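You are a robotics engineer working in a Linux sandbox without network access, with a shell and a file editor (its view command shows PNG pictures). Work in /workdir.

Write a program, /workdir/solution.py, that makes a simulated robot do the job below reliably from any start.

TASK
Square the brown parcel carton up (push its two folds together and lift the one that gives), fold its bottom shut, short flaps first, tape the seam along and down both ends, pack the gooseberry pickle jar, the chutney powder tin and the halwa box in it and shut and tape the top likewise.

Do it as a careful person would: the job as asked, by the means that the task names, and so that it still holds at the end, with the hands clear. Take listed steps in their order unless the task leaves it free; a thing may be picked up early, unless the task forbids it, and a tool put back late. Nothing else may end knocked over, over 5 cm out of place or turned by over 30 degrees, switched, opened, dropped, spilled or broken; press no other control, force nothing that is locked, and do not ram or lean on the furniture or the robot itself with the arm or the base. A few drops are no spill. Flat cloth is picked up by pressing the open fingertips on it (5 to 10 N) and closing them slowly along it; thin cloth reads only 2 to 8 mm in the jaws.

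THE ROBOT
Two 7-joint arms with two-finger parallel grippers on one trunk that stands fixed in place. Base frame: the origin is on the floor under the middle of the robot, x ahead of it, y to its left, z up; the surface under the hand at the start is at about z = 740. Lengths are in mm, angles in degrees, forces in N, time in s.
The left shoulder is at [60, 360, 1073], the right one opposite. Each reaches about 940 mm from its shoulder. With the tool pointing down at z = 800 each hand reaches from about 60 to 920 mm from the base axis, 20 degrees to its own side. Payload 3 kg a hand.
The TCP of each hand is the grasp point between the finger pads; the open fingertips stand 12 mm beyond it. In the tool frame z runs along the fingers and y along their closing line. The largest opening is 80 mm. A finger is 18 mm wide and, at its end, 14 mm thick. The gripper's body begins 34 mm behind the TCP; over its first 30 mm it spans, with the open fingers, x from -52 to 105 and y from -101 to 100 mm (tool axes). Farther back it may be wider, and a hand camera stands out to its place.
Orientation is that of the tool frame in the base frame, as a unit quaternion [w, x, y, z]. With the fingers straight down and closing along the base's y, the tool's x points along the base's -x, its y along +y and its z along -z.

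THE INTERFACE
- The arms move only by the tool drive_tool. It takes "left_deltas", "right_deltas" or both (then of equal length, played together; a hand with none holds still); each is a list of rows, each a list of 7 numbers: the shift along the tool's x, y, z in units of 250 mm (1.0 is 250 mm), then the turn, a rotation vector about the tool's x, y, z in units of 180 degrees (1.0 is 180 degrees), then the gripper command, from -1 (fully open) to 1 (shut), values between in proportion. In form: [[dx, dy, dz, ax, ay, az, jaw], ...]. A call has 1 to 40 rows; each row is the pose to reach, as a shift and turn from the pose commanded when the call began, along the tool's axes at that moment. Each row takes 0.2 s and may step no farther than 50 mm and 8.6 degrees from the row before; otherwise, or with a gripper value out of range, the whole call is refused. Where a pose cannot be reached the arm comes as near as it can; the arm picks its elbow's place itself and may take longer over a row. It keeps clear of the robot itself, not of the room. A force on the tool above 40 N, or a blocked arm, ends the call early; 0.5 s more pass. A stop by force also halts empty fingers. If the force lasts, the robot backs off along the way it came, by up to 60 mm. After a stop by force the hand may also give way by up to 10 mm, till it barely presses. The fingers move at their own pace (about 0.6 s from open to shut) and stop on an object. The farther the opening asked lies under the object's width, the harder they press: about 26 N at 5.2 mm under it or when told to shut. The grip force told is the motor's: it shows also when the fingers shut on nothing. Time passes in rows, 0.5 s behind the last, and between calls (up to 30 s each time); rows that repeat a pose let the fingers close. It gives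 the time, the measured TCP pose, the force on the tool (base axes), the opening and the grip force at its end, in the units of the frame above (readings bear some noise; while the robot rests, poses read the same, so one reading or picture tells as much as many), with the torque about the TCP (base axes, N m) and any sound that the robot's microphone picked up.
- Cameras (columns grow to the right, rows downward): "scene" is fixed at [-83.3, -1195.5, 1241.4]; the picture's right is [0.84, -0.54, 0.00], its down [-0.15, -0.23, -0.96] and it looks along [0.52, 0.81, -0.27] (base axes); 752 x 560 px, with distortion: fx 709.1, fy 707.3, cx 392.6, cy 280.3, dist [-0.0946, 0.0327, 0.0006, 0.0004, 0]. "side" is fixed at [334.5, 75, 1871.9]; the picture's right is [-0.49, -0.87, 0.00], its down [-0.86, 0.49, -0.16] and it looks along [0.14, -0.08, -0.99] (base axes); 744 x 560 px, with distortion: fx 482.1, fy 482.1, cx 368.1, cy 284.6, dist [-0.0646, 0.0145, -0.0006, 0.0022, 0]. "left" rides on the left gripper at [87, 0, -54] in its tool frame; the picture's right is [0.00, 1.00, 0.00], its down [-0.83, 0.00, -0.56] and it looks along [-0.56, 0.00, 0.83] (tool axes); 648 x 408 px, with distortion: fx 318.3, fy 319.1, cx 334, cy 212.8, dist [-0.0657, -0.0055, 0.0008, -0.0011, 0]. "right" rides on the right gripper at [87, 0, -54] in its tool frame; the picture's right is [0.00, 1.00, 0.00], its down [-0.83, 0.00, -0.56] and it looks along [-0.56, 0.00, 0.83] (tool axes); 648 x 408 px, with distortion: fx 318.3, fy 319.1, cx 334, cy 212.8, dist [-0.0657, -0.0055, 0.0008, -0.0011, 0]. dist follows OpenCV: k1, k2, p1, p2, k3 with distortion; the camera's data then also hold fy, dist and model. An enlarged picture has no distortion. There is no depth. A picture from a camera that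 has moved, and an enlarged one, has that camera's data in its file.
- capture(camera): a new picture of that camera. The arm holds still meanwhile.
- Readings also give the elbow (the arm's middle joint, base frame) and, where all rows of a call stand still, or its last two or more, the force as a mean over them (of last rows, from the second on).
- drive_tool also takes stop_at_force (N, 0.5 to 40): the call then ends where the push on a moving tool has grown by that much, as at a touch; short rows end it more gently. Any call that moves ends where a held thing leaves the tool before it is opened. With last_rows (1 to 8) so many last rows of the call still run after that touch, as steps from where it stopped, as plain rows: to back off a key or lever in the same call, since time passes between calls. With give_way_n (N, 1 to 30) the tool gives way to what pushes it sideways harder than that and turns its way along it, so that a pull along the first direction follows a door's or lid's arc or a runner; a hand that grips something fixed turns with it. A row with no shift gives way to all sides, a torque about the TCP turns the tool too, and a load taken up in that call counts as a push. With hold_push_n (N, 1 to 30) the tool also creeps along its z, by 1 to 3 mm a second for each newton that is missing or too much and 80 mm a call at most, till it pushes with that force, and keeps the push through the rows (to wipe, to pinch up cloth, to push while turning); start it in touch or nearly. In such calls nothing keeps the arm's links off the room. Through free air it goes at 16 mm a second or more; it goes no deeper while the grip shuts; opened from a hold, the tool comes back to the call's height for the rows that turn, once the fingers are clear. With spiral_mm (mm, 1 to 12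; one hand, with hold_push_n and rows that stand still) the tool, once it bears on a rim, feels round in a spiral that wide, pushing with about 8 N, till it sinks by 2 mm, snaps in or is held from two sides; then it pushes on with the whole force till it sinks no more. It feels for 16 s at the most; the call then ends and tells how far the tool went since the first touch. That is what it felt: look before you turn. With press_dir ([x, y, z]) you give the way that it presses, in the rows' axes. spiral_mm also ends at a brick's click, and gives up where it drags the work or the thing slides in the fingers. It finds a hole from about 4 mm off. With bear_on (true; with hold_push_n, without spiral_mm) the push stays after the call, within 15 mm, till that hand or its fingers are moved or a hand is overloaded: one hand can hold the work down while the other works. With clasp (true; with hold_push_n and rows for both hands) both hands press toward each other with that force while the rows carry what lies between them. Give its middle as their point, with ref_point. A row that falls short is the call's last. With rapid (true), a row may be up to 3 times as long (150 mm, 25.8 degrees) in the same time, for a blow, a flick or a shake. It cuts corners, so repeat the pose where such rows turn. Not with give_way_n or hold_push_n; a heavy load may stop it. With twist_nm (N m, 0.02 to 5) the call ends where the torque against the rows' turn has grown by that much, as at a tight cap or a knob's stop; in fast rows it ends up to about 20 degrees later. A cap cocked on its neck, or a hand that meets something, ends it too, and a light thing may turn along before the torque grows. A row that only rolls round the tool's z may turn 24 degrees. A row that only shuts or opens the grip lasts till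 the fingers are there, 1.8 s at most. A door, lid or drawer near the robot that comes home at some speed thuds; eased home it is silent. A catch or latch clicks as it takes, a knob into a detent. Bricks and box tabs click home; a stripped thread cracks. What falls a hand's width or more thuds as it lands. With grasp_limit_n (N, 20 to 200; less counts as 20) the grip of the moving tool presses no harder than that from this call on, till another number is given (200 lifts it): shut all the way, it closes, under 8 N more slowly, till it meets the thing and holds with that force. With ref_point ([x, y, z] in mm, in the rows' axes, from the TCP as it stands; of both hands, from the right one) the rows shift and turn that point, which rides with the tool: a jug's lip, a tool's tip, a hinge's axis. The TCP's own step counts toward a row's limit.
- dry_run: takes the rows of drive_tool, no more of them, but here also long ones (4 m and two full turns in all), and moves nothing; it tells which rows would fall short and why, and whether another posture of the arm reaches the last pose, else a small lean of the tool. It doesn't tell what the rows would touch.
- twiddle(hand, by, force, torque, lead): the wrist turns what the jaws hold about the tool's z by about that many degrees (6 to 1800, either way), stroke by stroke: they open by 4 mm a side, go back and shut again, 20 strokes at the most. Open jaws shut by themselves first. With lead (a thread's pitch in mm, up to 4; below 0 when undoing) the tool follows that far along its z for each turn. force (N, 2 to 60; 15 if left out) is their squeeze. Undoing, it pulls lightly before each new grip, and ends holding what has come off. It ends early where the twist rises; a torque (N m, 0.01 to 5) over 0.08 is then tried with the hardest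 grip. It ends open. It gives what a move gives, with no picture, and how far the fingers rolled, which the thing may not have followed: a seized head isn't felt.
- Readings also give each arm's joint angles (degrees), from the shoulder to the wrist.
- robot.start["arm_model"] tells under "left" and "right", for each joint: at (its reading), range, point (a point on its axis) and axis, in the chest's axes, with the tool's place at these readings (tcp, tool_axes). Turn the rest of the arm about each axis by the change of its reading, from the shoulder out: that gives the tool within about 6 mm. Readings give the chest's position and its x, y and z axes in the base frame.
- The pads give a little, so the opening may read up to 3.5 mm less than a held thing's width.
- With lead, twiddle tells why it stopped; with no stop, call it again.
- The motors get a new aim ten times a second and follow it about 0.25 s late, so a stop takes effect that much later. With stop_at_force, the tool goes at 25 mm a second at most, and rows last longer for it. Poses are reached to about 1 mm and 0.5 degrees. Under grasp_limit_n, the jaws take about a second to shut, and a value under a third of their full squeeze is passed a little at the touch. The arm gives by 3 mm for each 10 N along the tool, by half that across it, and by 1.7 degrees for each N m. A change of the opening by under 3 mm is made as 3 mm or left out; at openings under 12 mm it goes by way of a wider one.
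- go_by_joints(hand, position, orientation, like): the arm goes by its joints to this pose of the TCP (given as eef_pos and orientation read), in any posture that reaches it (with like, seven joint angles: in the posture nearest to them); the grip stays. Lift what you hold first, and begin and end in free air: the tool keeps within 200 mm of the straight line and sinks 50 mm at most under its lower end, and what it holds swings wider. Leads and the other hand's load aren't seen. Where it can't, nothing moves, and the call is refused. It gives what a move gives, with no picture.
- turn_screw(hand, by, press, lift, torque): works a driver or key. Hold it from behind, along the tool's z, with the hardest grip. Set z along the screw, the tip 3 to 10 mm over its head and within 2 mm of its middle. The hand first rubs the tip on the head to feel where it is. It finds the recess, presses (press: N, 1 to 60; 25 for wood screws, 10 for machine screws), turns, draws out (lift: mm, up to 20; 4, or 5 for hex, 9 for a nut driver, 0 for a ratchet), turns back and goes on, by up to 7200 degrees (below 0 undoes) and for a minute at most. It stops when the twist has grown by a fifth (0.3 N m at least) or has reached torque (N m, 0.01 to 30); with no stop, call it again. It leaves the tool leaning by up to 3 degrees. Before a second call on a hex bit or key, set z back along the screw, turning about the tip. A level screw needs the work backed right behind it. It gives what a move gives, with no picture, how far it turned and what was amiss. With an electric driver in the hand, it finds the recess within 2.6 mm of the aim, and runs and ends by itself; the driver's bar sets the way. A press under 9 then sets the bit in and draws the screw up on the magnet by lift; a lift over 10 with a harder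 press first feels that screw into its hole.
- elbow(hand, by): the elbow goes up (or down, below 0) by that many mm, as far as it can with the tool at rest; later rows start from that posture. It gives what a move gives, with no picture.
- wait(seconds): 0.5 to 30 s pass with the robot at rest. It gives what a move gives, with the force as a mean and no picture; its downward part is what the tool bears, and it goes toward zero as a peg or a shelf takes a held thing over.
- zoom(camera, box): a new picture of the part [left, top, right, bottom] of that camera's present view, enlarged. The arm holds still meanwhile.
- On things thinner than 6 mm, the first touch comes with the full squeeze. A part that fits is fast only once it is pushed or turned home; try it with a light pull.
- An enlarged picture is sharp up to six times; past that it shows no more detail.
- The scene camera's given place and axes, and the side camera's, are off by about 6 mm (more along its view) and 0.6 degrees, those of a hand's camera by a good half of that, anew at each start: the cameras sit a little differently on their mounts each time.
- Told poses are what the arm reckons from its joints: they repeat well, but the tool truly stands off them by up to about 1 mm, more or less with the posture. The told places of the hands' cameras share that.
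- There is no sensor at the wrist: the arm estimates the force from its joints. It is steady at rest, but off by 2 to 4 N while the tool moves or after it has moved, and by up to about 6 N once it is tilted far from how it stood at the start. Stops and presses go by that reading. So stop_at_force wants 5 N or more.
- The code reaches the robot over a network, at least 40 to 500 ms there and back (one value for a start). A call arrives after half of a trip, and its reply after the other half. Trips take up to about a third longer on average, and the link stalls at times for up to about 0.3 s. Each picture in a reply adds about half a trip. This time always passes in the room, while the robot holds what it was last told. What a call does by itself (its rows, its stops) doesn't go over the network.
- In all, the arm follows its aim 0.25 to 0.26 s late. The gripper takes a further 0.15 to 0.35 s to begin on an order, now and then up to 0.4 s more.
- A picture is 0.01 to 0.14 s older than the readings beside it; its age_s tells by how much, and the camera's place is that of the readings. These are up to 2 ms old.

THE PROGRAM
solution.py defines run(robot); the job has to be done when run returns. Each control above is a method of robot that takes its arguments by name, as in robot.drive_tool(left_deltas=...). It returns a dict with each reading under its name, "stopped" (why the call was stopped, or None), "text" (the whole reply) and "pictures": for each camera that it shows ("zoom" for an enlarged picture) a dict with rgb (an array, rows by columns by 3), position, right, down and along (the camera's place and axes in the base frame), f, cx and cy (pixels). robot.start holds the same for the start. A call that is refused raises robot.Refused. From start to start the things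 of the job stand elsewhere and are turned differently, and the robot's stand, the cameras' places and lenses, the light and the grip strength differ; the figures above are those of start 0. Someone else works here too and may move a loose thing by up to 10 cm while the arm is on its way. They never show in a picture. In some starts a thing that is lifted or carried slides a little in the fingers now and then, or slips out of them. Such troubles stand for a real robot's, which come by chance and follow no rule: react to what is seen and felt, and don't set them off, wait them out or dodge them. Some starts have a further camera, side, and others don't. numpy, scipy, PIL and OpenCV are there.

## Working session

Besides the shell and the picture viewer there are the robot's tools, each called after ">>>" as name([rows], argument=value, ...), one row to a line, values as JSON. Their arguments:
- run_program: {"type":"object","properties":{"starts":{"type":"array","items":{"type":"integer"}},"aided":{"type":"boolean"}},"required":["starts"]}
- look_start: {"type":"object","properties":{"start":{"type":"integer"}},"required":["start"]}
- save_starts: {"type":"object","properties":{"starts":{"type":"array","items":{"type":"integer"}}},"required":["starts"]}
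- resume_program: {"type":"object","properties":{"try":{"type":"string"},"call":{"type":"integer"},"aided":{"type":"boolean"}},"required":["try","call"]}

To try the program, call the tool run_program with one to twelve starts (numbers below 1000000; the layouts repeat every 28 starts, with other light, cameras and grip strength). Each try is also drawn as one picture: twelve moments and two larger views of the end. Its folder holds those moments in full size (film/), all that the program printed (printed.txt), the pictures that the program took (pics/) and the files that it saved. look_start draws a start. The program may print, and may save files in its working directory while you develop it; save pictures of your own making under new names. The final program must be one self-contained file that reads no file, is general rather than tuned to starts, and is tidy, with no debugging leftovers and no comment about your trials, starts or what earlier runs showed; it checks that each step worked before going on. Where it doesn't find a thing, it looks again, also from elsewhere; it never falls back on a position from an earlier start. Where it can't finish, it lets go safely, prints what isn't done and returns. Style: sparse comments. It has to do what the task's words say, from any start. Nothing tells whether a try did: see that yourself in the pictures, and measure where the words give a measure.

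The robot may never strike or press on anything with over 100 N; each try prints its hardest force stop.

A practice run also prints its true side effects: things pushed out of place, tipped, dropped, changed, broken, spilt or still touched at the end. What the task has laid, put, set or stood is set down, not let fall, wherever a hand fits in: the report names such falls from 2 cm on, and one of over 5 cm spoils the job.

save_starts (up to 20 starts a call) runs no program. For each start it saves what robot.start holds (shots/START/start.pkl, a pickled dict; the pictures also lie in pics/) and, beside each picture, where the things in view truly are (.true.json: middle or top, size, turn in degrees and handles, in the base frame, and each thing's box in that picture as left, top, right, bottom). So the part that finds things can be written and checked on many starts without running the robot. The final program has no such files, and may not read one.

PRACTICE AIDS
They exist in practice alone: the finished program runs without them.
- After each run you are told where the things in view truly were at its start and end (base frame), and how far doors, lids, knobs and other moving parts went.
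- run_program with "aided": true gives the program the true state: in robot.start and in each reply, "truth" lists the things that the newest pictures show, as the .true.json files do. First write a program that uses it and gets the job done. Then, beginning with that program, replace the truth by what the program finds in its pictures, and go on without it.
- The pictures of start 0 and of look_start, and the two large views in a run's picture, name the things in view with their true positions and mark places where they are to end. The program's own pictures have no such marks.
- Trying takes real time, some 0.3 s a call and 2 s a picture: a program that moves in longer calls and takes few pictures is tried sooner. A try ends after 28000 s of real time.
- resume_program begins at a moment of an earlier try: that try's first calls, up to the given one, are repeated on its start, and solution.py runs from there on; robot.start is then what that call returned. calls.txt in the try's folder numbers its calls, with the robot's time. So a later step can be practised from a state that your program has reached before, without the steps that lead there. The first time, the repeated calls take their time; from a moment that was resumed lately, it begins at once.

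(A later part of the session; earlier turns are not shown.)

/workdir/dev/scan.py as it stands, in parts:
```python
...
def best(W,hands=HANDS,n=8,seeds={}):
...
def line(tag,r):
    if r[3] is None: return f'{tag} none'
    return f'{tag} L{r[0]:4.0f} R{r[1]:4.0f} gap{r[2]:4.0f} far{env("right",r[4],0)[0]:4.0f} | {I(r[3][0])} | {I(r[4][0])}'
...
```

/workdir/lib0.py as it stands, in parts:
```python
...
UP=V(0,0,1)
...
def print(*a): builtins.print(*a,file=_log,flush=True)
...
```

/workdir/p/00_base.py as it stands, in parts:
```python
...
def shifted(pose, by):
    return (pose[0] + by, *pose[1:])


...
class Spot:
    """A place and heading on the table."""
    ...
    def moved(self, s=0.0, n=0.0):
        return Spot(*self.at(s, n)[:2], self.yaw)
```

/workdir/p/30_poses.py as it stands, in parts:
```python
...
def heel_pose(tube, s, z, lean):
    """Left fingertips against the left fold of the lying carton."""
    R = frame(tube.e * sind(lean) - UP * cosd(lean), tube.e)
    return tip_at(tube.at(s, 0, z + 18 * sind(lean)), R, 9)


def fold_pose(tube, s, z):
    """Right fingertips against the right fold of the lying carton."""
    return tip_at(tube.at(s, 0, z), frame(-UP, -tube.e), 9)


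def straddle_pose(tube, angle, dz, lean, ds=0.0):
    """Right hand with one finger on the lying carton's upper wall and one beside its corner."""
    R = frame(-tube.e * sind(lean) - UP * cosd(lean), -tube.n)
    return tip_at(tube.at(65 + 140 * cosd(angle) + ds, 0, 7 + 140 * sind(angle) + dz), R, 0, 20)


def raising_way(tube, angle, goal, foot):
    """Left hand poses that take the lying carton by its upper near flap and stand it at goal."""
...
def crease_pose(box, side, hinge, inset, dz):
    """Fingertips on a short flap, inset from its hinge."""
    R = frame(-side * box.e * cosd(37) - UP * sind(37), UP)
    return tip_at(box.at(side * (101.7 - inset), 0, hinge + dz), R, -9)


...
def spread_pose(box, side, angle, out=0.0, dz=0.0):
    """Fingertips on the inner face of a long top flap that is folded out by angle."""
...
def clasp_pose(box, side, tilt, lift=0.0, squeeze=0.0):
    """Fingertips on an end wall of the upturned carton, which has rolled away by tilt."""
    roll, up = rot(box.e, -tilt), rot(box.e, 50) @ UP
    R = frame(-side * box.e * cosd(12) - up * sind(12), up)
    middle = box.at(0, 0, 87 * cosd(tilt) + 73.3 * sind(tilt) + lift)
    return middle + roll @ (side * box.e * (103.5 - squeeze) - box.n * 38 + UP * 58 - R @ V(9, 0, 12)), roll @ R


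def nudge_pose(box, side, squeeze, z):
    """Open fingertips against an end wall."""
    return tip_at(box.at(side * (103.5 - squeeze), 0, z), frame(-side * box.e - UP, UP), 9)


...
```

```bash
cd /workdir; cat > dev/s4.py <<'EOF'
exec(open('/workdir/dev/scan.py').read())
def W_square(t):
    L=lambda s,z,l:heel_pose(t,s,z,l); t2=t.moved(60); t3=t.moved(135)
    return [(L(-110,120,8),fold_pose(t,250,120)),(L(-94,0,8),fold_pose(t,234,8)),(L(-90,0,15),fold_pose(t,210,100)),(L(-36,1,50),fold_pose(t,161,140)),(L(-60,200,15),fold_pose(t,280,240))]
def W_sq2(t):
    t2=t.moved(60); t3=t.moved(135); L=lambda s,z,l:heel_pose(t,s,z,l)
    return [(L(-55,120,15),straddle_pose(t2,40,80,20)),(L(-41,1,15),straddle_pose(t2,40,4,20)),(L(34,1,50),straddle_pose(t3,84,2,20)),(L(-20,220,50),straddle_pose(t3,88,-4,20)),(L(-220,260,50),straddle_pose(t3,88,-4,20)),(L(-220,260,50),straddle_pose(t3,133,-2,0)),(L(-220,260,50),straddle_pose(t3,60,60,0))]
def W_raise(t,g):
    at,c=raising_way(t,62,g,121); pre=shifted(at,-t.n*55); return [(p,) for p in [shifted(pre,UP*130),pre,at]+c[::3]+[shifted(c[-1],UP*80)]]
def W_crease(b,h): return [tuple(crease_pose(b,g,h,*w) for g in(-1,1)) for w in((-60,130),(-45,35),(17,22),(17,-5),(-60,130))]
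def W_flip(b0,b): return [tuple(nudge_pose(b0,g,-30,270) for g in(-1,1)),tuple(nudge_pose(b0,g,0,150) for g in(-1,1)),tuple(nudge_pose(b,g,0,150) for g in(-1,1)),tuple(clasp_pose(b,g,0,0,-20) for g in(-1,1))]+[tuple(clasp_pose(b,g,t,12,4) for g in(-1,1)) for t in(0,30,60,90)]+[tuple(clasp_pose(b,g,90,200,-60) for g in(-1,1))]
def W_spread(b): return [tuple(spread_pose(b,g,*w) for g in(-1,1)) for w in((0,40,90),(0,-18,20),(30,),(60,),(118,),(45,0,120))]
def job(a):
    k=a[0]
    if k=='sq': r=best(W_square(Spot(*a[1:])),n=20)
    if k=='sq2': r=best(W_sq2(Spot(*a[1:])),n=20)
    if k=='raise': r=best(W_raise(Spot(*a[1:4]),Spot(*a[4:])),hands=('left',),n=20)
    if k=='crease': r=best(W_crease(Spot(*a[1:4]),a[4]),n=20)
    if k=='flip': r=best(W_flip(Spot(*a[1:4]),Spot(a[1],a[4],265)),n=20)
    if k=='spread': r=best(W_spread(Spot(*a[1:4])),n=20)
    return line(str(a),r)
if __name__=='__main__':
    WS=((460,-80,262),(460,-220,262),(525,-110,250),(525,-220,250),(575,-130,236),(575,-210,236))
    J=[(k,x,y,270) for k in('sq','sq2') for x in(430,540,650) for y in(20,-180)]
    J+=[('raise',x,y,270,*w) for x,y,w in((430,-120,WS[0]),(430,-300,WS[1]),(500,-300,WS[1]),(500,-120,WS[0]),(560,-320,WS[3]),(650,-120,WS[4]),(650,-300,WS[5]))]
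    J+=[('crease',*w,h) for w in WS for h in(168,99)]+[('flip',*w,y) for w,y in zip(WS,(-80,-280,-110,-280,-130,-280))]+[('spread',*w) for w in WS]
    with Pool(2) as p: print('\n'.join(p.map(job,J)))
EOF
time python3 dev/s4.py
```

```text
('sq', 430, 20, 270) L  16 R  13 gap  67 far 484 |   50    2  -18  153   20   23  103 |  -58  -14   82  157   31   29   86
('sq', 430, -180, 270) L  14 R  12 gap 116 far 484 |  -25   58   75  124  -69   54 -181 |    7   -5  -20  160   -4   24   81
('sq', 540, 20, 270) L  19 R  14 gap  95 far 594 |   44   15  -20  133   25   31   94 |   44   13  -29  138   12   31   96
('sq', 540, -180, 270) L   5 R  31 gap 110 far 594 |   68   32  -29  110   33   40  108 |    8   10  -16  140    6   30   77
('sq', 650, 20, 270) L  24 R  21 gap 101 far 704 |   39   30  -21  111   28   42   90 |   34   27  -23  116   16   40   91
('sq', 650, -180, 270) L  11 R  39 gap 112 far 704 |   57   46  -29   86   35   52  105 |   17   26  -25  117   17   40   71
('sq2', 430, 20, 270) L  20 R  19 gap 132 far 373 |   36    5    1  149   35   21   94 |  -93   70   93  155  -67   56   55
('sq2', 430, -180, 270) L  15 R  18 gap 132 far 373 |   89   28  -37  121   51   33  104 | -120   71   94  151  -58   66   24
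('sq2', 540, 20, 270) L  38 R  37 gap 132 far 483 |   81   28  -53  127   58   42   75 |   77   12  -67  137   46   44  -25
('sq2', 540, -180, 270) L  21 R  36 gap 127 far 483 |   80   41  -41  103   55   45   98 |   60   23  -76  133   50   60  -49
('sq2', 650, 20, 270) L  43 R  58 gap 132 far 593 |   67   44  -51  105   61   55   75 |   26   21  -19  116   37   48  -18
('sq2', 650, -180, 270) L  17 R  56 gap 132 far 593 |   60   51  -32   80   47   53  102 |   15   24  -29  112   37   58  -36
('raise', 430, -120, 270, 460, -80, 262) L  46 R  46 gap 999 far 392 |   21   15   62  128  -78   70   39 |   21   15   62  128  -78   70   39
('raise', 430, -300, 270, 460, -220, 262) L  34 R  34 gap 999 far 392 |   98   36  -19   88  -52   61   21 |   98   36  -19   88  -52   61   21
('raise', 500, -300, 270, 460, -220, 262) L  34 R  34 gap 999 far 392 |   96   39  -24   86  -49   55   17 |   96   39  -24   86  -49   55   17
('raise', 500, -120, 270, 460, -80, 262) L  49 R  49 gap 999 far 392 |   21   16   55  125  -82   65   36 |   21   16   55  125  -82   65   36
('raise', 560, -320, 270, 525, -220, 250) L -21 R -21 gap 999 far 522 |   92   47  -28   76  -42   52    9 |   92   47  -28   76  -42   52    9
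('raise', 650, -120, 270, 575, -130, 236) L  17 R  17 gap 999 far 492 |  109   32  -60  116  -51   24   15 |  109   32  -60  116  -51   24   15
('raise', 650, -300, 270, 575, -210, 236) L -88 R -88 gap 999 far 576 |   40   55   44   69  -95   74   14 |   40   55   44   69  -95   74   14
('crease', 460, -80, 262, 168) L  36 R  17 gap 139 far 396 |  -13   -8   31  137   68   63   59 |  -47  -35   40  154   75   84   52
('crease', 460, -80, 262, 99) L  35 R  17 gap 139 far 446 |   63    0  -43  139   71   56   51 |  -45  -23   43  157   77   72   44
('crease', 460, -220, 262, 168) L  48 R  22 gap 139 far 396 |   64    3  -29  126   73   49   67 |   93   33 -126  145   65  101   37
('crease', 460, -220, 262, 99) L  47 R  22 gap 139 far 446 |   62   11  -27  127   82   50   56 |  -45  -12   20  150   56   75   39
('crease', 525, -110, 250, 168) L  63 R  19 gap 139 far 430 |   58   20  -46  109   68   82   56 |  -52  -36   44  154   82   78   57
('crease', 525, -110, 250, 99) L  63 R  18 gap 139 far 480 |   40   22  -24  111   66   74   51 |  -52  -24   48  156   85   67   48
('crease', 525, -220, 250, 168) L  56 R  23 gap 139 far 430 |   59   25  -37  100   73   76   63 |  -69  -28   42  148   70   85   49
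('crease', 525, -220, 250, 99) L  57 R  22 gap 139 far 480 |   32   26   -5  102   65   64   60 |  -59  -15   37  151   69   70   43
('crease', 575, -130, 236, 168) L  47 R  16 gap 139 far 442 |   -5   43   34   74   29   82   72 |  -28  -31   29  157   86   55   66
('crease', 575, -130, 236, 99) L  48 R  16 gap 139 far 493 |   24   43  -10   75   56   89   57 |    7  -17   -3  158   90   38   52
('crease', 575, -210, 236, 168) L  36 R  18 gap 139 far 442 |    4   50   33   63   29   80   78 |  -38  -28   23  155   77   62   61
('crease', 575, -210, 236, 99) L  38 R  17 gap 139 far 493 |   18   49   10   65   45   81   67 |  -42  -18   29  157   84   57   49
('flip', 460, -80, 262, -80) L  29 R  16 gap 166 far 541 |  -20   -5   44  137   64   53   62 |  -52  -37   52  155   78   79   53
('flip', 460, -220, 262, -280) L  31 R  22 gap 133 far 541 |   39    7    1  125   66   41   72 |   89   44 -117  148   71  101   35
('flip', 525, -110, 250, -110) L  32 R  20 gap 166 far 606 |   50   18  -31  111   60   70   59 |  -51  -32   51  154   81   68   59
('flip', 525, -220, 250, -280) L  27 R  23 gap 164 far 606 |   37   24   -7  101   57   60   69 |   97   39 -119  149   77   87   47
('flip', 575, -130, 236, -130) L  28 R  19 gap 159 far 656 |   38   40  -26   76   58   89   58 |  -45  -31   50  155   88   55   67
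('flip', 575, -210, 236, -280) L  22 R  20 gap 160 far 656 |   31   45   -8   66   50   83   68 |  114   36 -125  154   85   70   60
('spread', 460, -80, 262) L  36 R  57 gap  36 far 584 |  -26  -45   85  138   44   39   21 |  -27   32   60  101  -12   81 -135
('spread', 460, -220, 262) L  46 R  48 gap  36 far 584 |   86   16  -22  114  -23   41   73 |  -55   35   76  110  -21   84 -140
('spread', 525, -110, 250) L  41 R  65 gap  36 far 638 |    5    3   45  133  -31   27   55 |    1   25   19   94    7   81 -143
('spread', 525, -220, 250) L  60 R  59 gap  36 far 638 |   53   16    5  114  -29   34   59 |  -37   30   52   99  -10   83 -142
('spread', 575, -130, 236) L  47 R  63 gap  36 far 664 |  112   18  -66  127   26   23   -5 |   -4   28   19   90    9   80 -135
('spread', 575, -210, 236) L  59 R  65 gap  36 far 664 |   33   17   18  114  -25   28   35 |   -5   25   11   92   11   82 -143
real	0m13.767s
user	0m20.951s
sys	0m0.272s
```

```bash
cd /workdir; ls; ls p dev; cat p/00_base.py p/10_arm.py p/30_poses.py
```

```text
cl.py
dev
exp1.py
exp2.py
exp3.py
fl.py
fp.py
gun.py
kin.py
kt.py
kt10.py
kt2.py
kt3.py
kt4.py
kt5.py
kt6.py
kt7.py
kt8.py
kt9.py
last.sh
lay.py
lib0.py
lib1.py
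log.txt
mont.py
off.py
p
pics
pk.py
runs
shots
solution.py
sq.py
start0
t1.py
view
dev:
geo.py
s1.py
s2.py
s3.py
s4.py
scan.py
t1.py

p:
00_base.py
10_arm.py
30_poses.py
"""Erect a flat carton, tape its bottom, pack three items and tape its top.

Carton axes: e runs along its length (to the robot's right), n across it (away from the robot).
Lengths are in mm, angles in degrees. A hand pose is (position, rotation matrix[, opening]).
"""
import math

import cv2
import numpy as np
from scipy.optimize import least_squares
from scipy.spatial.transform import Rotation

TABLE = 740.0
HANDS = ('left', 'right')
SIDE = {'left': -1, 'right': 1}


class Failed(Exception):
    """A step could not be done."""


# ---------------------------------------------------------------- geometry

def V(*a):
    return np.array(a, float)


def sind(a):
    return math.sin(math.radians(a))


def cosd(a):
    return math.cos(math.radians(a))


def wrap(a, period=360):
    return (a + period / 2) % period - period / 2


def unit(v):
    return np.asarray(v, float) / np.linalg.norm(v)


def heading(a):
    return V(cosd(a), sind(a), 0)


def azimuth(v):
    return math.degrees(math.atan2(v[1], v[0]))


def rot(axis, deg):
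    return cv2.Rodrigues(unit(axis) * math.radians(deg))[0]


def rotvec(R):
    return Rotation.from_matrix(R).as_rotvec()


def frame(z, x):
    """Tool axes with the fingers along z and the camera towards x."""
    z = unit(z)
    x = unit(x - z * (x @ z))
    return np.column_stack([x, np.cross(z, x), z])


def tip_at(point, R, x=0.0, y=0.0):
    """Hand pose that puts the point (x, y) of the fingertips' end face at point."""
    return point - R @ V(x, y, 12), R


def shifted(pose, by):
    return (pose[0] + by, *pose[1:])


def between(a, b, rows):
    turn = rotvec(a[1].T @ b[1])
    return [(a[0] + (b[0] - a[0]) * t, a[1] @ cv2.Rodrigues(turn * t)[0]) for t in np.arange(1, rows + 1) / rows]


def row_count(a, b, step, turn):
    angle = math.degrees(np.linalg.norm(rotvec(a[1].T @ b[1])))
    return max(1, math.ceil(np.linalg.norm(b[0] - a[0]) / step), math.ceil(angle / turn))


X, Y, UP = np.eye(3)
DOWN = frame(-UP, -X)


class Spot:
    """A place and heading on the table."""

    def __init__(self, x, y, yaw):
        self.c, self.yaw = V(x, y, TABLE), yaw
        self.e, self.n = heading(yaw), heading(yaw + 90)

    def at(self, s=0.0, n=0.0, z=0.0):
        return self.c + self.e * s + self.n * n + UP * z

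    def moved(self, s=0.0, n=0.0):
        return Spot(*self.at(s, n)[:2], self.yaw)


# ---------------------------------------------------------------- arms

STRETCHED = 27.0  # elbow angle of the longest reach


class Arm:
    """Kinematics of one arm, used to choose postures."""

    def __init__(self, start, hand):
        model, chest = start['arm_model'][hand], np.array(start['chest axes'], float).T
        origin = np.array(start['chest position'], float)
        self.zero = np.array(model['at'], float)
        self.low, self.high = np.array(model['range'], float).T
        self.low[3] = max(self.low[3], STRETCHED)
        self.points = np.array(model['point'], float) @ chest.T + origin
        self.axes = np.array([unit(chest @ a) for a in np.array(model['axis'], float)])
        self.tcp = chest @ np.array(model['tcp'], float) + origin
        self.tool = Rotation.from_matrix(chest @ np.array(model['tool_axes'], float).T).as_matrix()
        self.skew = np.array([np.cross(np.eye(3), a) for a in self.axes])

    def forward(self, q):
        a = np.radians(q - self.zero)[:, None, None]
        turns = np.eye(3) + np.sin(a) * self.skew + (1 - np.cos(a)) * (self.skew @ self.skew)
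        R, t, points, axes = np.eye(3), np.zeros(3), np.empty((7, 3)), np.empty((7, 3))
        for i in range(7):
            points[i], axes[i] = R @ self.points[i] + t, R @ self.axes[i]
            R = R @ turns[i]
            t = points[i] - R @ self.points[i]
        return R @ self.tcp + t, R @ self.tool, points, axes

    def solve(self, q, pose, relax=2, steps=20):
        """Joint angles near q for the pose, and their distance from the limits (below 0: not reached)."""
        for i in range(relax + steps):
            p, R, points, axes = self.forward(q)
            miss = np.r_[(pose[0] - p) / 300, cv2.Rodrigues(pose[1] @ R.T)[0][:, 0]]
            if i >= relax and np.linalg.norm(miss) < 2e-3:
                return q, float(np.minimum(q - self.low, self.high - q).min())
            J = np.vstack([np.cross(axes, p - points).T / 300, axes.T])
            inverse = J.T @ np.linalg.inv(J @ J.T + 1e-4 * np.eye(6))
            move = inverse @ miss
            if i < relax:
                inward = -0.06 * ((2 * q - self.low - self.high) / (self.high - self.low)) ** 5
                move += inward - inverse @ (J @ inward)
            move *= min(1.0, 0.35 / max(1e-9, abs(move).max()))
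            q = np.clip(q + np.degrees(move), self.low, self.high)
        return q, -100 * float(np.linalg.norm(miss))

    def follow(self, q, way):
        """Postures along the way, and the smallest margin met."""
        q, worst = self.solve(np.array(q, float), way[0], steps=60)
        postures = [q]
        for a, b in zip(way, way[1:]):
            for pose in between(a, b, row_count(a, b, 70, 20)):
                q, margin = self.solve(q, pose)
                worst = min(worst, margin)
            postures.append(q)
        return postures, worst


# ---------------------------------------------------------------- hand poses

def heel_pose(tube, s, z, lean):
    """Left fingertips against the left fold of the lying carton."""
    R = frame(tube.e * sind(lean) - UP * cosd(lean), tube.e)
    return tip_at(tube.at(s, 0, z + 18 * sind(lean)), R, 9)


def fold_pose(tube, s, z):
    """Right fingertips against the right fold of the lying carton."""
    return tip_at(tube.at(s, 0, z), frame(-UP, -tube.e), 9)


def straddle_pose(tube, angle, dz, lean, ds=0.0):
    """Right hand with one finger on the lying carton's upper wall and one beside its corner."""
    R = frame(-tube.e * sind(lean) - UP * cosd(lean), -tube.n)
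    return tip_at(tube.at(65 + 140 * cosd(angle) + ds, 0, 7 + 140 * sind(angle) + dz), R, 0, 20)


def raising_way(tube, angle, goal, foot):
    """Left hand poses that take the lying carton by its upper near flap and stand it at goal."""
    height = 140 * sind(angle) + 7
    start = tube.at(70 * cosd(angle))

    def grip(tilt, bend, t, lift, slide):
        turn = rot(UP, t * wrap(goal.yaw - tube.yaw)) @ rot(-tube.e, tilt)
        middle = start + (goal.c - start) * t + tube.n * slide + UP * (foot * sind(tilt) + height / 2 * cosd(tilt) + lift)
        along = rot(-tube.e, bend) @ tube.n
        return middle + turn @ (UP * (height / 2 - 1.7) - tube.n * 51 - along * 48), turn @ frame(along, -tube.e)

    carry = [grip(8 + 82 * t, 27 * (1 - t), t, np.interp(t, [0, .3, 1], [0, 12, 15]), 9 * (1 - t))
             for t in np.linspace(0, 1, 19)]
    return (grip(0, 0, 0, 0, 0)[0], carry[0][1]), carry


def crease_pose(box, side, hinge, inset, dz):
    """Fingertips on a short flap, inset from its hinge."""
    R = frame(-side * box.e * cosd(37) - UP * sind(37), UP)
    return tip_at(box.at(side * (101.7 - inset), 0, hinge + dz), R, -9)


def keeper_pose(box, z, n=-28.0, lean=0.0):
    """Left hand with one finger on each short flap."""
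    return tip_at(box.at(0, n, z), frame(box.n * sind(lean) - UP * cosd(lean), -box.n))


def flap_pose(box, side, hinge, angle, reach, lean, out=0.0, dz=0.0):
    """Fingertips on the outer face of a long flap that is folded in by angle, reach from its hinge."""
    R = frame(-side * box.n * sind(lean) - UP * cosd(lean), side * box.n)
    inset, z = reach * sind(angle) - 1.8 * cosd(angle), reach * cosd(angle) + 1.8 * sind(angle)
    return tip_at(box.at(0, side * (71.7 - inset + out), hinge + z + dz), R, -9)


def spread_pose(box, side, angle, out=0.0, dz=0.0):
    """Fingertips on the inner face of a long top flap that is folded out by angle."""
    lean = np.interp(angle, [10, 65], [24, 6])
    R = frame(-side * box.n * sind(lean) - UP * cosd(lean), side * box.n)
    edge, back = (9, 14) if angle < 90 + lean else (-9, 30)
    slope = max(lean, angle)
    n = 71.7 + 70 * sind(angle) - back * sind(slope) - 1.8 * cosd(angle) + out
    z = 103 + 70 * cosd(angle) - back * cosd(slope) + 1.8 * sind(angle) + dz
    return tip_at(box.at(0, side * n, z), R, edge)


def seam_pose(box, s, z, lean=0.0, n=0.0):
    """Left hand with one finger on each long flap."""
    return tip_at(box.at(s, n, z), frame(box.e * sind(lean) - UP * cosd(lean), box.e))


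def clasp_pose(box, side, tilt, lift=0.0, squeeze=0.0):
    """Fingertips on an end wall of the upturned carton, which has rolled away by tilt."""
    roll, up = rot(box.e, -tilt), rot(box.e, 50) @ UP
    R = frame(-side * box.e * cosd(12) - up * sind(12), up)
    middle = box.at(0, 0, 87 * cosd(tilt) + 73.3 * sind(tilt) + lift)
    return middle + roll @ (side * box.e * (103.5 - squeeze) - box.n * 38 + UP * 58 - R @ V(9, 0, 12)), roll @ R


def nudge_pose(box, side, squeeze, z):
    """Open fingertips against an end wall."""
    return tip_at(box.at(side * (103.5 - squeeze), 0, z), frame(-side * box.e - UP, UP), 9)


GUN_IN_HAND = frame(V(sind(18), 0, -cosd(18)), -X)


def roller_pose(box, s, z, pitch, lean=0.0, n=0.0):
    """Right hand holding the gun with its roller across the seam; pitch 0 has the handle above the roller."""
    x = -UP * cosd(pitch) - box.e * sind(pitch)
    gun = rot(box.e, lean) @ np.column_stack([x, np.cross(box.n, x), box.n])
    return box.at(s, n, z) - gun @ V(188.5, -33, 0), gun @ GUN_IN_HAND
```

```bash
cd /workdir; cat lib0.py sq.py cl.py fl.py
```

```text
import numpy as np, cv2, math
from scipy.spatial.transform import Rotation as Rot, Slerp
np.set_printoptions(precision=1, suppress=True, linewidth=200)
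def V(*a): return np.array(a, float)
def unit(v):
    v=np.asarray(v,float); return v/np.linalg.norm(v)
def q2R(q): return Rot.from_quat([q[1],q[2],q[3],q[0]]).as_matrix()
def R2q(R):
    q=Rot.from_matrix(R).as_quat(); return [float(q[3]),float(q[0]),float(q[1]),float(q[2])]
def rot(axis,deg): return Rot.from_rotvec(unit(axis)*math.radians(deg)).as_matrix()
def frame(z,x):
    z=unit(z); x=np.asarray(x,float); x=unit(x-z*(x@z)); return np.column_stack([x,np.cross(z,x),z])
DOWN=frame([0,0,-1],[-1,0,0])
UP=V(0,0,1)
class Bot:
    def __init__(s,robot):
        s.r=robot; s.last=robot.start; s.jaw={}; s.cmd={}
        for h in('left','right'):
            s.cmd[h]=s.pose(h)
            w=s.last[h+'_grip_width']
            s.jaw[h]=1.0 if s.last[h+'_grasp_force']>3 else 1-w/40
    def pose(s,h): return np.array(s.last[h+'_eef_pos'],float),q2R(s.last[h+'_orientation'])
    def F(s,h): return np.array(s.last[h+'_ft_force'],float)
    def show(s,tag=''):
        L=s.last
        print(tag,'t',L['t'],'stopped',L['stopped'])
        for h in('left','right'):
            print('   ',h,L[h+'_eef_pos'],'F',L[h+'_ft_force'],'T',L[h+'_torque'],'w',L[h+'_grip_width'],L[h+'_grasp_force'],'q',L[h+'_joint angles'])
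    def rows(s,paths,**kw):
        n=max(len(p) for p in paths.values())
        for i in range(0,n,40):
            args={}
            for h,p in paths.items():
                p=list(p)+[p[-1]]*(n-len(p)); p0,R0=s.cmd[h]
                args[h+'_deltas']=[[*map(float,R0.T@(a-p0)/250),*map(float,Rot.from_matrix(R0.T@R).as_rotvec()/math.pi),float(np.clip(j,-1,1))] for a,R,j in p[i:i+40]]
            s.last=s.r.drive_tool(**args,**kw)
            for h,p in paths.items():
                e=p[min(i+39,len(p)-1)]; s.jaw[h]=e[2]
                m=s.pose(h)
                off=np.linalg.norm(m[0]-e[0])>8+.4*np.linalg.norm(s.F(h)) or math.degrees(Rot.from_matrix(m[1].T@e[1]).magnitude())>7
                if off and not s.last['stopped']: s.last['stopped']='short '+h; print('SHORT',s.last['text'][:400])
                s.cmd[h]=m if s.last['stopped'] else (e[0],e[1])
            if s.last['stopped']: break
        return s.last
    def seg(s,a,b,step=45,turn=8,n=None):
        ang=math.degrees(Rot.from_matrix(a[1].T@b[1]).magnitude())
        n=n or max(1,math.ceil(np.linalg.norm(b[0]-a[0])/step),math.ceil(ang/turn))
        rv=Rot.from_matrix(a[1].T@b[1]).as_rotvec()
        return [(a[0]+(b[0]-a[0])*t,a[1]@Rot.from_rotvec(rv*t).as_matrix(),b[2]) for t in np.arange(1,n+1)/n]
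    def path(s,h,way,step=45,turn=8):
        a=(*s.cmd[h],s.jaw[h]); out=[]
        for w in way:
            b=(np.asarray(w[0],float) if w[0] is not None else a[0], w[1] if len(w)>1 and w[1] is not None else a[1], 1-w[2]/40 if len(w)>2 and w[2] is not None else a[2])
            out+=s.seg(a,b,step,turn); a=b
        return out
    def go(s,left=None,right=None,step=45,turn=8,**kw):
        return s.rows({h:s.path(h,w,step,turn) for h,w in(('left',left),('right',right)) if w},**kw)
def look_pose(cam,target,xhint):
    al=unit(np.asarray(target,float)-cam); r=np.cross(np.asarray(xhint,float),al); r=unit(r); d=np.cross(al,r)
    C=np.column_stack([r,d,al]); T=np.column_stack([V(0,1,0),unit([-.83,0,-.56]),unit([-.56,0,.83])])
    R=C@T.T
    return np.asarray(cam,float)-R@V(87,0,-54),R
def proj(pic,P):
    P=np.asarray(P,float)-pic['position']; z=P@pic['along']; x=P@pic['right']/z; y=P@pic['down']/z
    d=pic.get('dist')
    if d is not None:
        r2=x*x+y*y; k=1+d[0]*r2+d[1]*r2*r2
        x,y=x*k+2*d[2]*x*y+d[3]*(r2+2*x*x),y*k+d[2]*(r2+2*y*y)+2*d[3]*x*y
    return np.stack([pic['cx']+pic['f']*x,pic['cy']+pic.get('fy',pic['f'])*y],-1)
def campic(b,cam):
    if cam not in b.r.start['pictures']: b.r.start['pictures'][cam]=b.r.capture(camera=cam)['pictures'][cam]
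    pic=dict(b.r.start['pictures'][cam])
    if cam in('left','right'):
        p,R=b.pose(cam); pic.update(position=p+R@V(87,0,-54),right=R@V(0,1,0),down=R@unit([-.83,0,-.56]),along=R@unit([-.56,0,.83]))
    return pic
def zoom_at(b,cam,P,half):
    pic=campic(b,cam); u,v=proj(pic,P); H,W=pic['rgb'].shape[:2]
    hy=half*pic['f']/((np.asarray(P)-pic['position'])@pic['along']); hx=hy*W/H
    hx,hy=min(hx,W/2),min(hy,H/2)
    u=np.clip(u,hx,W-hx); v=np.clip(v,hy,H-hy)
    b.last=b.r.zoom(camera=cam,box=[int(u-hx),int(v-hy),int(u+hx),int(v+hy)]) if 0 else b.last
    return b.r.zoom(camera=cam,box=[int(u-hx),int(v-hy),int(u+hx),int(v+hy)])
def truth(r):
    t=r['truth']
    return {x['name'].replace('brown parcel ',''):x for x in t}
def ctruth(b,cams=('side',),tag=''):
    T={}
    for c in cams:
        r=b.r.capture(camera=c); T.update(truth(r))
    s=tag+' '
    if 'carton' in T: x=T['carton']; s+=f"front {x['centre']} yaw {x['yaw']} tilt {x['tilt']} "
    if 'carton inside' in T: x=T['carton inside']; s+=f"in {x['top']} {x['yaw']} "
    s+=' '.join(f"{''.join(w[:2] for w in n.split()[1:3])}={x['now']:.1f}" for n,x in sorted(T.items()) if 'now' in x)
    print(s); return T
def brief(b,tag=''):
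    L=b.last
    print(tag,'t',L['t'],(L['stopped'] or '')[:70],'|',' | '.join(f"{h[0]} {np.array(L[h+'_eef_pos'])} F{np.array(L[h+'_ft_force'])} w{L[h+'_grip_width']}" for h in('left','right')))
import builtins,os
_log=open('log.txt','w')
def print(*a): builtins.print(*a,file=_log,flush=True)
def wall(b,tag=''):
    T=truth(b.r.capture(camera='side')); w=[x['now'] if 'back' not in n else 180-x['now'] for n,x in T.items() if 'wall' in n]
    x=T.get('carton',{})
    print(tag,'FL',b.F('left'),'FR',b.F('right'),'L',b.pose('left')[0],'R',b.pose('right')[0],'th',w[:1],x.get('centre'),x.get('tilt'),(b.last['stopped'] or '')[:50])
    return w[0] if w else 0
def sind(a): return math.sin(math.radians(a))
def cosd(a): return math.cos(math.radians(a))

def gunT(b,cam='side',tag=''):
    T=truth(b.r.capture(camera=cam))
    for n,x in T.items():
        if 'tape' in n: print(tag,n,{k:v for k,v in x.items() if k not in('name','box')})
    return T

def joints(b,h,p,R,like=None):
    kw={} if like is None else {'like':[float(v) for v in like]}
    b.last=b.r.go_by_joints(hand=h,position=[float(v) for v in p],orientation=R2q(R),**kw); b.cmd[h]=b.pose(h)
    print('joints',h,b.last[h+'_joint angles'],b.last['stopped'],np.linalg.norm(b.cmd[h][0]-p))
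def state(b,tag='',cams=('side',)):
    T={}
    for c in cams: T.update(truth(b.r.capture(camera=c)))
    x=T.get('carton',{})
    print(tag,'FL',b.F('left'),'FR',b.F('right'),x.get('centre'),x.get('yaw'),x.get('tilt'),' '.join(f"{''.join(w[0] for w in n.split()[1:3])}={x['now']:.0f}" for n,x in sorted(T.items()) if 'now' in x),(b.last['stopped'] or '')[:60])
    return T
def cfit(T,th=None):
    w=[x['now'] if 'back' not in n else 180-x['now'] for n,x in T.items() if 'wall' in n]
    th=w[0] if w else (th or 90); d=140*V(cosd(th),0,sind(th)); n=V(-sind(th),0,cosd(th)); A,B=V(-100,0,0),V(100,0,0)
    M={'left wall':A+d,'right wall':B,'back wall':B+d}; P,Q=[],[]
    for e,g in(('bottom',-1),('top',1)):
        M.update({f'front {e} flap':V(0,51*g,-1.3),f'back {e} flap':d+V(0,51*g,1.9),f'left {e} flap':A+d/2+1.7*n+V(0,47*g,0),f'right {e} flap':B+d/2-1.7*n+V(0,47*g,0)})
    for k,v in M.items():
        if 'carton '+k in T:
            x=T['carton '+k]; P.append(v); Q.append(x['pivot'])
            if 'wall' in k: P.append(v+V(0,-100,0)); Q.append(V(*x['pivot'])+100*V(*x['axis']))
    if 'carton' in T: P.append(V(0,0,-1.3)); Q.append(T['carton']['centre'])
    P,Q=np.array(P,float),np.array(Q,float)
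    R=Rot.align_vectors(Q-Q.mean(0),P-P.mean(0))[0].as_matrix()
    return Q.mean(0)-R@P.mean(0),R,th
def alltr(b,cams=('side',)):
    T={}
    for c in cams: T.update(truth(b.r.capture(camera=c)))
    return T
def open_up(b,c,ex,shift=60,top=88,hold=0):
    def L(s,z,tl):
        R=frame(ex*sind(tl)-UP*cosd(tl),ex); return c+ex*s+UP*(z+18*sind(tl))-R@V(9,0,12),R
    def Rr(s,z,tr=0):
        R=frame(-ex*sind(tr)-UP*cosd(tr),-ex); return c+ex*s+UP*z-R@V(9,0,12),R
    b.go(left=[(*L(-110,120,8),50),L(-110,15,8)],right=[(*Rr(250,120),50),Rr(250,15)])
    b.go(left=[L(-110,0,8),L(-101,0,8)],right=[Rr(250,9.),Rr(241,9.)],step=5)
    b.go(left=[L(-94,0,8)],right=[Rr(234,10.5)],step=2); wall(b)
    def at(th,sh):
        k=float(np.interp(th,[2,8,20,90],[6,6,4,4])); tl=float(np.clip(th-30,8,50))
        g=math.degrees(18*(sind(tl)-sind(8))/200)
        return L(-100+k+sh,np.interp(th,[12,30],[0,1.5]),tl),Rr(100+140*cosd(th-g)-k+sh,5.+140*sind(th-g)-2*(1-cosd(th)),0)
    last=2
    for th in(15,40,60,75,top,70,55,42):
        ths=np.linspace(last,th,int(abs(th-last)/2.5)+2)[1:]
        sh=(lambda t:float(np.interp(t,[30,70],[0,shift]))) if th>last else (lambda t:shift); last=th
        b.rows({'left':[(*at(t,sh(t))[0],-.25) for t in ths],'right':[(*at(t,sh(t))[1],-.25) for t in ths]}); wall(b,th)
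        if b.last['stopped']: break
        if th==75 and hold:
            for i in range(2): b.last=b.r.wait(seconds=hold); wall(b,'hold')
    b.go(right=[(b.cmd['right'][0]+ex*25,)],left=[(b.cmd['left'][0]-ex*20,)],step=8)
    b.go(right=[(b.cmd['right'][0]+UP*150,)],left=[(b.cmd['left'][0]+UP*250,)])
    return wall(b)
def cframe(b):
    o,R,th=cfit(alltr(b)); ex=unit(R[:,0]*V(1,1,0)); o[2]=740
    return o,ex,np.cross(UP,ex)
def Vee(c,ex,th,dz,t,ds=0,w=40):
    ez=np.cross(UP,ex); R=frame(-ex*sind(t)-UP*cosd(t),-ez)
    return c+ex*(100+140*cosd(th)-35+ds)+UP*(7+140*sind(th)+dz)-R@V(0,w/2,12),R,1-w/40
def round2(b,c,ex,th0,shift=75,top=130,wait=0):
    def L(s,z,tl):
        R=frame(ex*sind(tl)-UP*cosd(tl),ex); return c+ex*s+UP*(z+18*sind(tl))-R@V(9,0,12),R
    b.go(left=[(*L(-115,120,15),50),L(-115,5,15),L(-104,1.5,15)],right=[(*Vee(c,ex,th0,80,20,12)[:2],40),Vee(c,ex,th0,4,20,12)[:2]])
    ths=np.linspace(th0,84,20); sh=np.interp(ths,[50,84],[0,shift])
    b.rows({'left':[(*L(-101+s,1.5,float(np.clip(t-28,15,50))),-.25) for t,s in zip(ths,sh)],
            'right':[Vee(c+ex*s,ex,t,np.interp(t,[th0,78,84],[4,3,2]),20) for t,s in zip(ths,sh)]}); wall(b,'84')
    c=c+ex*shift
    b.rows({'right':[Vee(c,ex,86,-1,20),Vee(c,ex,88,-4,20)]}); wall(b,'press')
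    b.go(left=[(b.cmd['left'][0]-ex*30+UP*10,),(b.cmd['left'][0]-ex*60+UP*220,),(b.cmd['left'][0]-ex*260+UP*260,)]); wall(b,'left off')
    return bend(b,c,ex,88,top,20)
def bend(b,c,ex,th0,top,t0=0):
    P=lambda t:Vee(c,ex,t,np.interp(t,[90,120],[-4,-2]),np.interp(t,[90,110],[t0,0]))
    last=th0
    for th in(110,top,105):
        b.rows({'right':[P(t) for t in np.linspace(last,th,int(abs(th-last)/3)+2)[1:]]}); wall(b,th); last=th; 
        if th==top: t0=0
    b.rows({'right':[Vee(c,ex,t,np.interp(t,[60,105],[3,-3]),0) for t in np.arange(102,59,-3)]}); wall(b,60)
    b.go(right=[(b.cmd['right'][0]+UP*60,)])
    return wall(b,'rest')
HH=('left','right')
def stand_up(b,o,ex,th,goal,yaw,h="left",p0=35,r=48,foot=121):
    ez=np.cross(UP,ex); H=140*sind(th)+7; c0=V(o[0],o[1],740+H/2)+ex*70*cosd(th)
    def grip(be,ph,t,lift,cam,slide=0):
        Q=rot(UP,yaw*t)@rot(-ex,be); c=c0+(goal-c0)*t+ez*slide; c[2]=740+foot*sind(be)+H/2*cosd(be)+lift
        d=rot(-ex,ph)@ez
        return c+Q@(UP*(H/2-1.7)-ez*51-d*r),Q@frame(d,ex*cam)
    def carry(cam): return [grip(8+82*t,np.interp(t,[0,1],[p0-8,0]),t,np.interp(t,[0,.3,1],[0,12,15]),cam,9*(1-t)) for t in np.linspace(0,1,19)]
    best=None
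    for cam in(1,-1):
        P=carry(cam); at=(grip(0,0,0,0,cam)[0],P[0][1]); pre=(at[0]-ez*55+UP*5,at[1]); hi=(pre[0]+UP*130,at[1])
        m,q=plan(b,h,[hi,pre,at]+P[::3])
        if best is None or m>best[0]+3: best=(m,q,P,at,pre,hi)
    m,q,P,at,pre,hi=best
    joints(b,h,*hi,q)
    b.go(**{h:[(*pre,80),at]},step=25); state(b,'at'); print(qs(b))
    b.rows({h:[(*at,0)]+b.seg((*at,0),(*P[0],.25),step=8)+[(*P[0],1)]}); state(b,'pinch'); print(b.last[h+'_grip_width'],b.last[h+'_grasp_force'])
    for S in(P[1:7],P[7:13],P[13:]):
        b.rows({h:[(*p,1) for p in S]}); T=state(b,'carry'); print(qs(b),b.last[h+'_grip_width']); o2,R2,_=cfit(T); print(o2,R2.T.round(2).tolist())
        if b.last['stopped']: return
    b.go(**{h:[(b.cmd[h][0]-UP*15,)]},step=4); state(b,'down')
    b.go(**{h:[(None,None,40),(b.cmd[h][0]+UP*80,)]}); return state(b,'off')
def ufit(T):
    o,R,th=cfit(T); e=unit(R[:,0]*V(1,1,0)); n=unit(R[:,2]*V(1,1,0))
    c=o+70*(e*cosd(th)+n*sind(th)); return V(c[0],c[1],740),e,n,th
def reach(b,h,way,up=120):
    hi=(way[0][0]+UP*up,way[0][1]); m,q=plan(b,h,[hi]+way); joints(b,h,*hi,q)
def crease_short(b,c,e,zh,deep=-7,p=37,cam=1):
    def P(g,s,z):
        inw=-g*e; R=frame(inw*cosd(p)-UP*sind(p),UP*cam)
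        return c+g*e*(101.7-s)+UP*(zh+z)-R@V(-9*cam,0,12),R
    G={'left':-1,'right':1}
    for h,g in G.items(): reach(b,h,[P(g,-45,35),P(g,17,deep)],90)
    def mv(*W,**kw): b.go(**{h:[(*P(g,*w),0) for w in W] for h,g in G.items()},**kw)
    mv((-45,35)); print(qs(b))
    for W in(((-15,35),(0,32)),((17,22),),((17,5),),((17,deep),),((17,10),),((17,30),(-10,45),(-45,60))):
        mv(*W,step=6); T=state(b,W[-1]); print(ufit(T))
        if b.last['stopped']: return
    b.go(**{h:[(b.cmd[h][0]+UP*80+g*e*120,)] for h,g in G.items()}); return T
def press_short(b,c,e,n,zh,h='right',off=25):
    R=frame(-UP,n); P=lambda s,z:(c+n*off+e*s+UP*(zh+z+12),R)
    reach(b,h,[P(0,85),P(0,-30)],30)
    b.go(**{h:[(*P(0,85),80)]})
    for W in(((0,0),),((0,-12),),((0,-20),),((0,45),)):
        b.go(**{h:[P(*w) for w in W]},step=10); T=state(b,W[-1],('side','right'))
        if b.last['stopped']: return
def pusher(c,n,g,p,cam,zh=172):
    R=frame(g*n*cosd(p)-UP*sind(p),UP*cam)
    Q=lambda s,z:(c+g*n*(s-71.7)+UP*(zh+z)-R@V(0,0,12),R)
    f=V(sind(p),cosd(p))
    edge=[V(70*sind(a)-1.75*cosd(a),70*cosd(a)+1.75*sind(a))+(9-u)*f for a,u in zip((-3,5,13,21,29),(3,6.5,9.5,12,14))]
    return Q,[edge[0]-V(25,-1)]+edge,f*9
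def fold_long(b,h,c,n,g,p,cam,zh=172):
    Q,E,f=pusher(c,n,g,p,cam,zh); W=[E[:2],E[2:4],E[4:],[V(36,35)+f],[V(32,15)+f],[V(28,-4)+f]]
    reach(b,h,[Q(-80,110),Q(*E[1]),Q(*W[-1][-1])],90)
    b.go(**{h:[(*Q(-80,110),30)]}); print(qs(b))
    for w in W:
        b.go(**{h:[Q(*x) for x in w]},step=8); state(b,w[-1])
        if b.last['stopped']: return
    return Q,f
```

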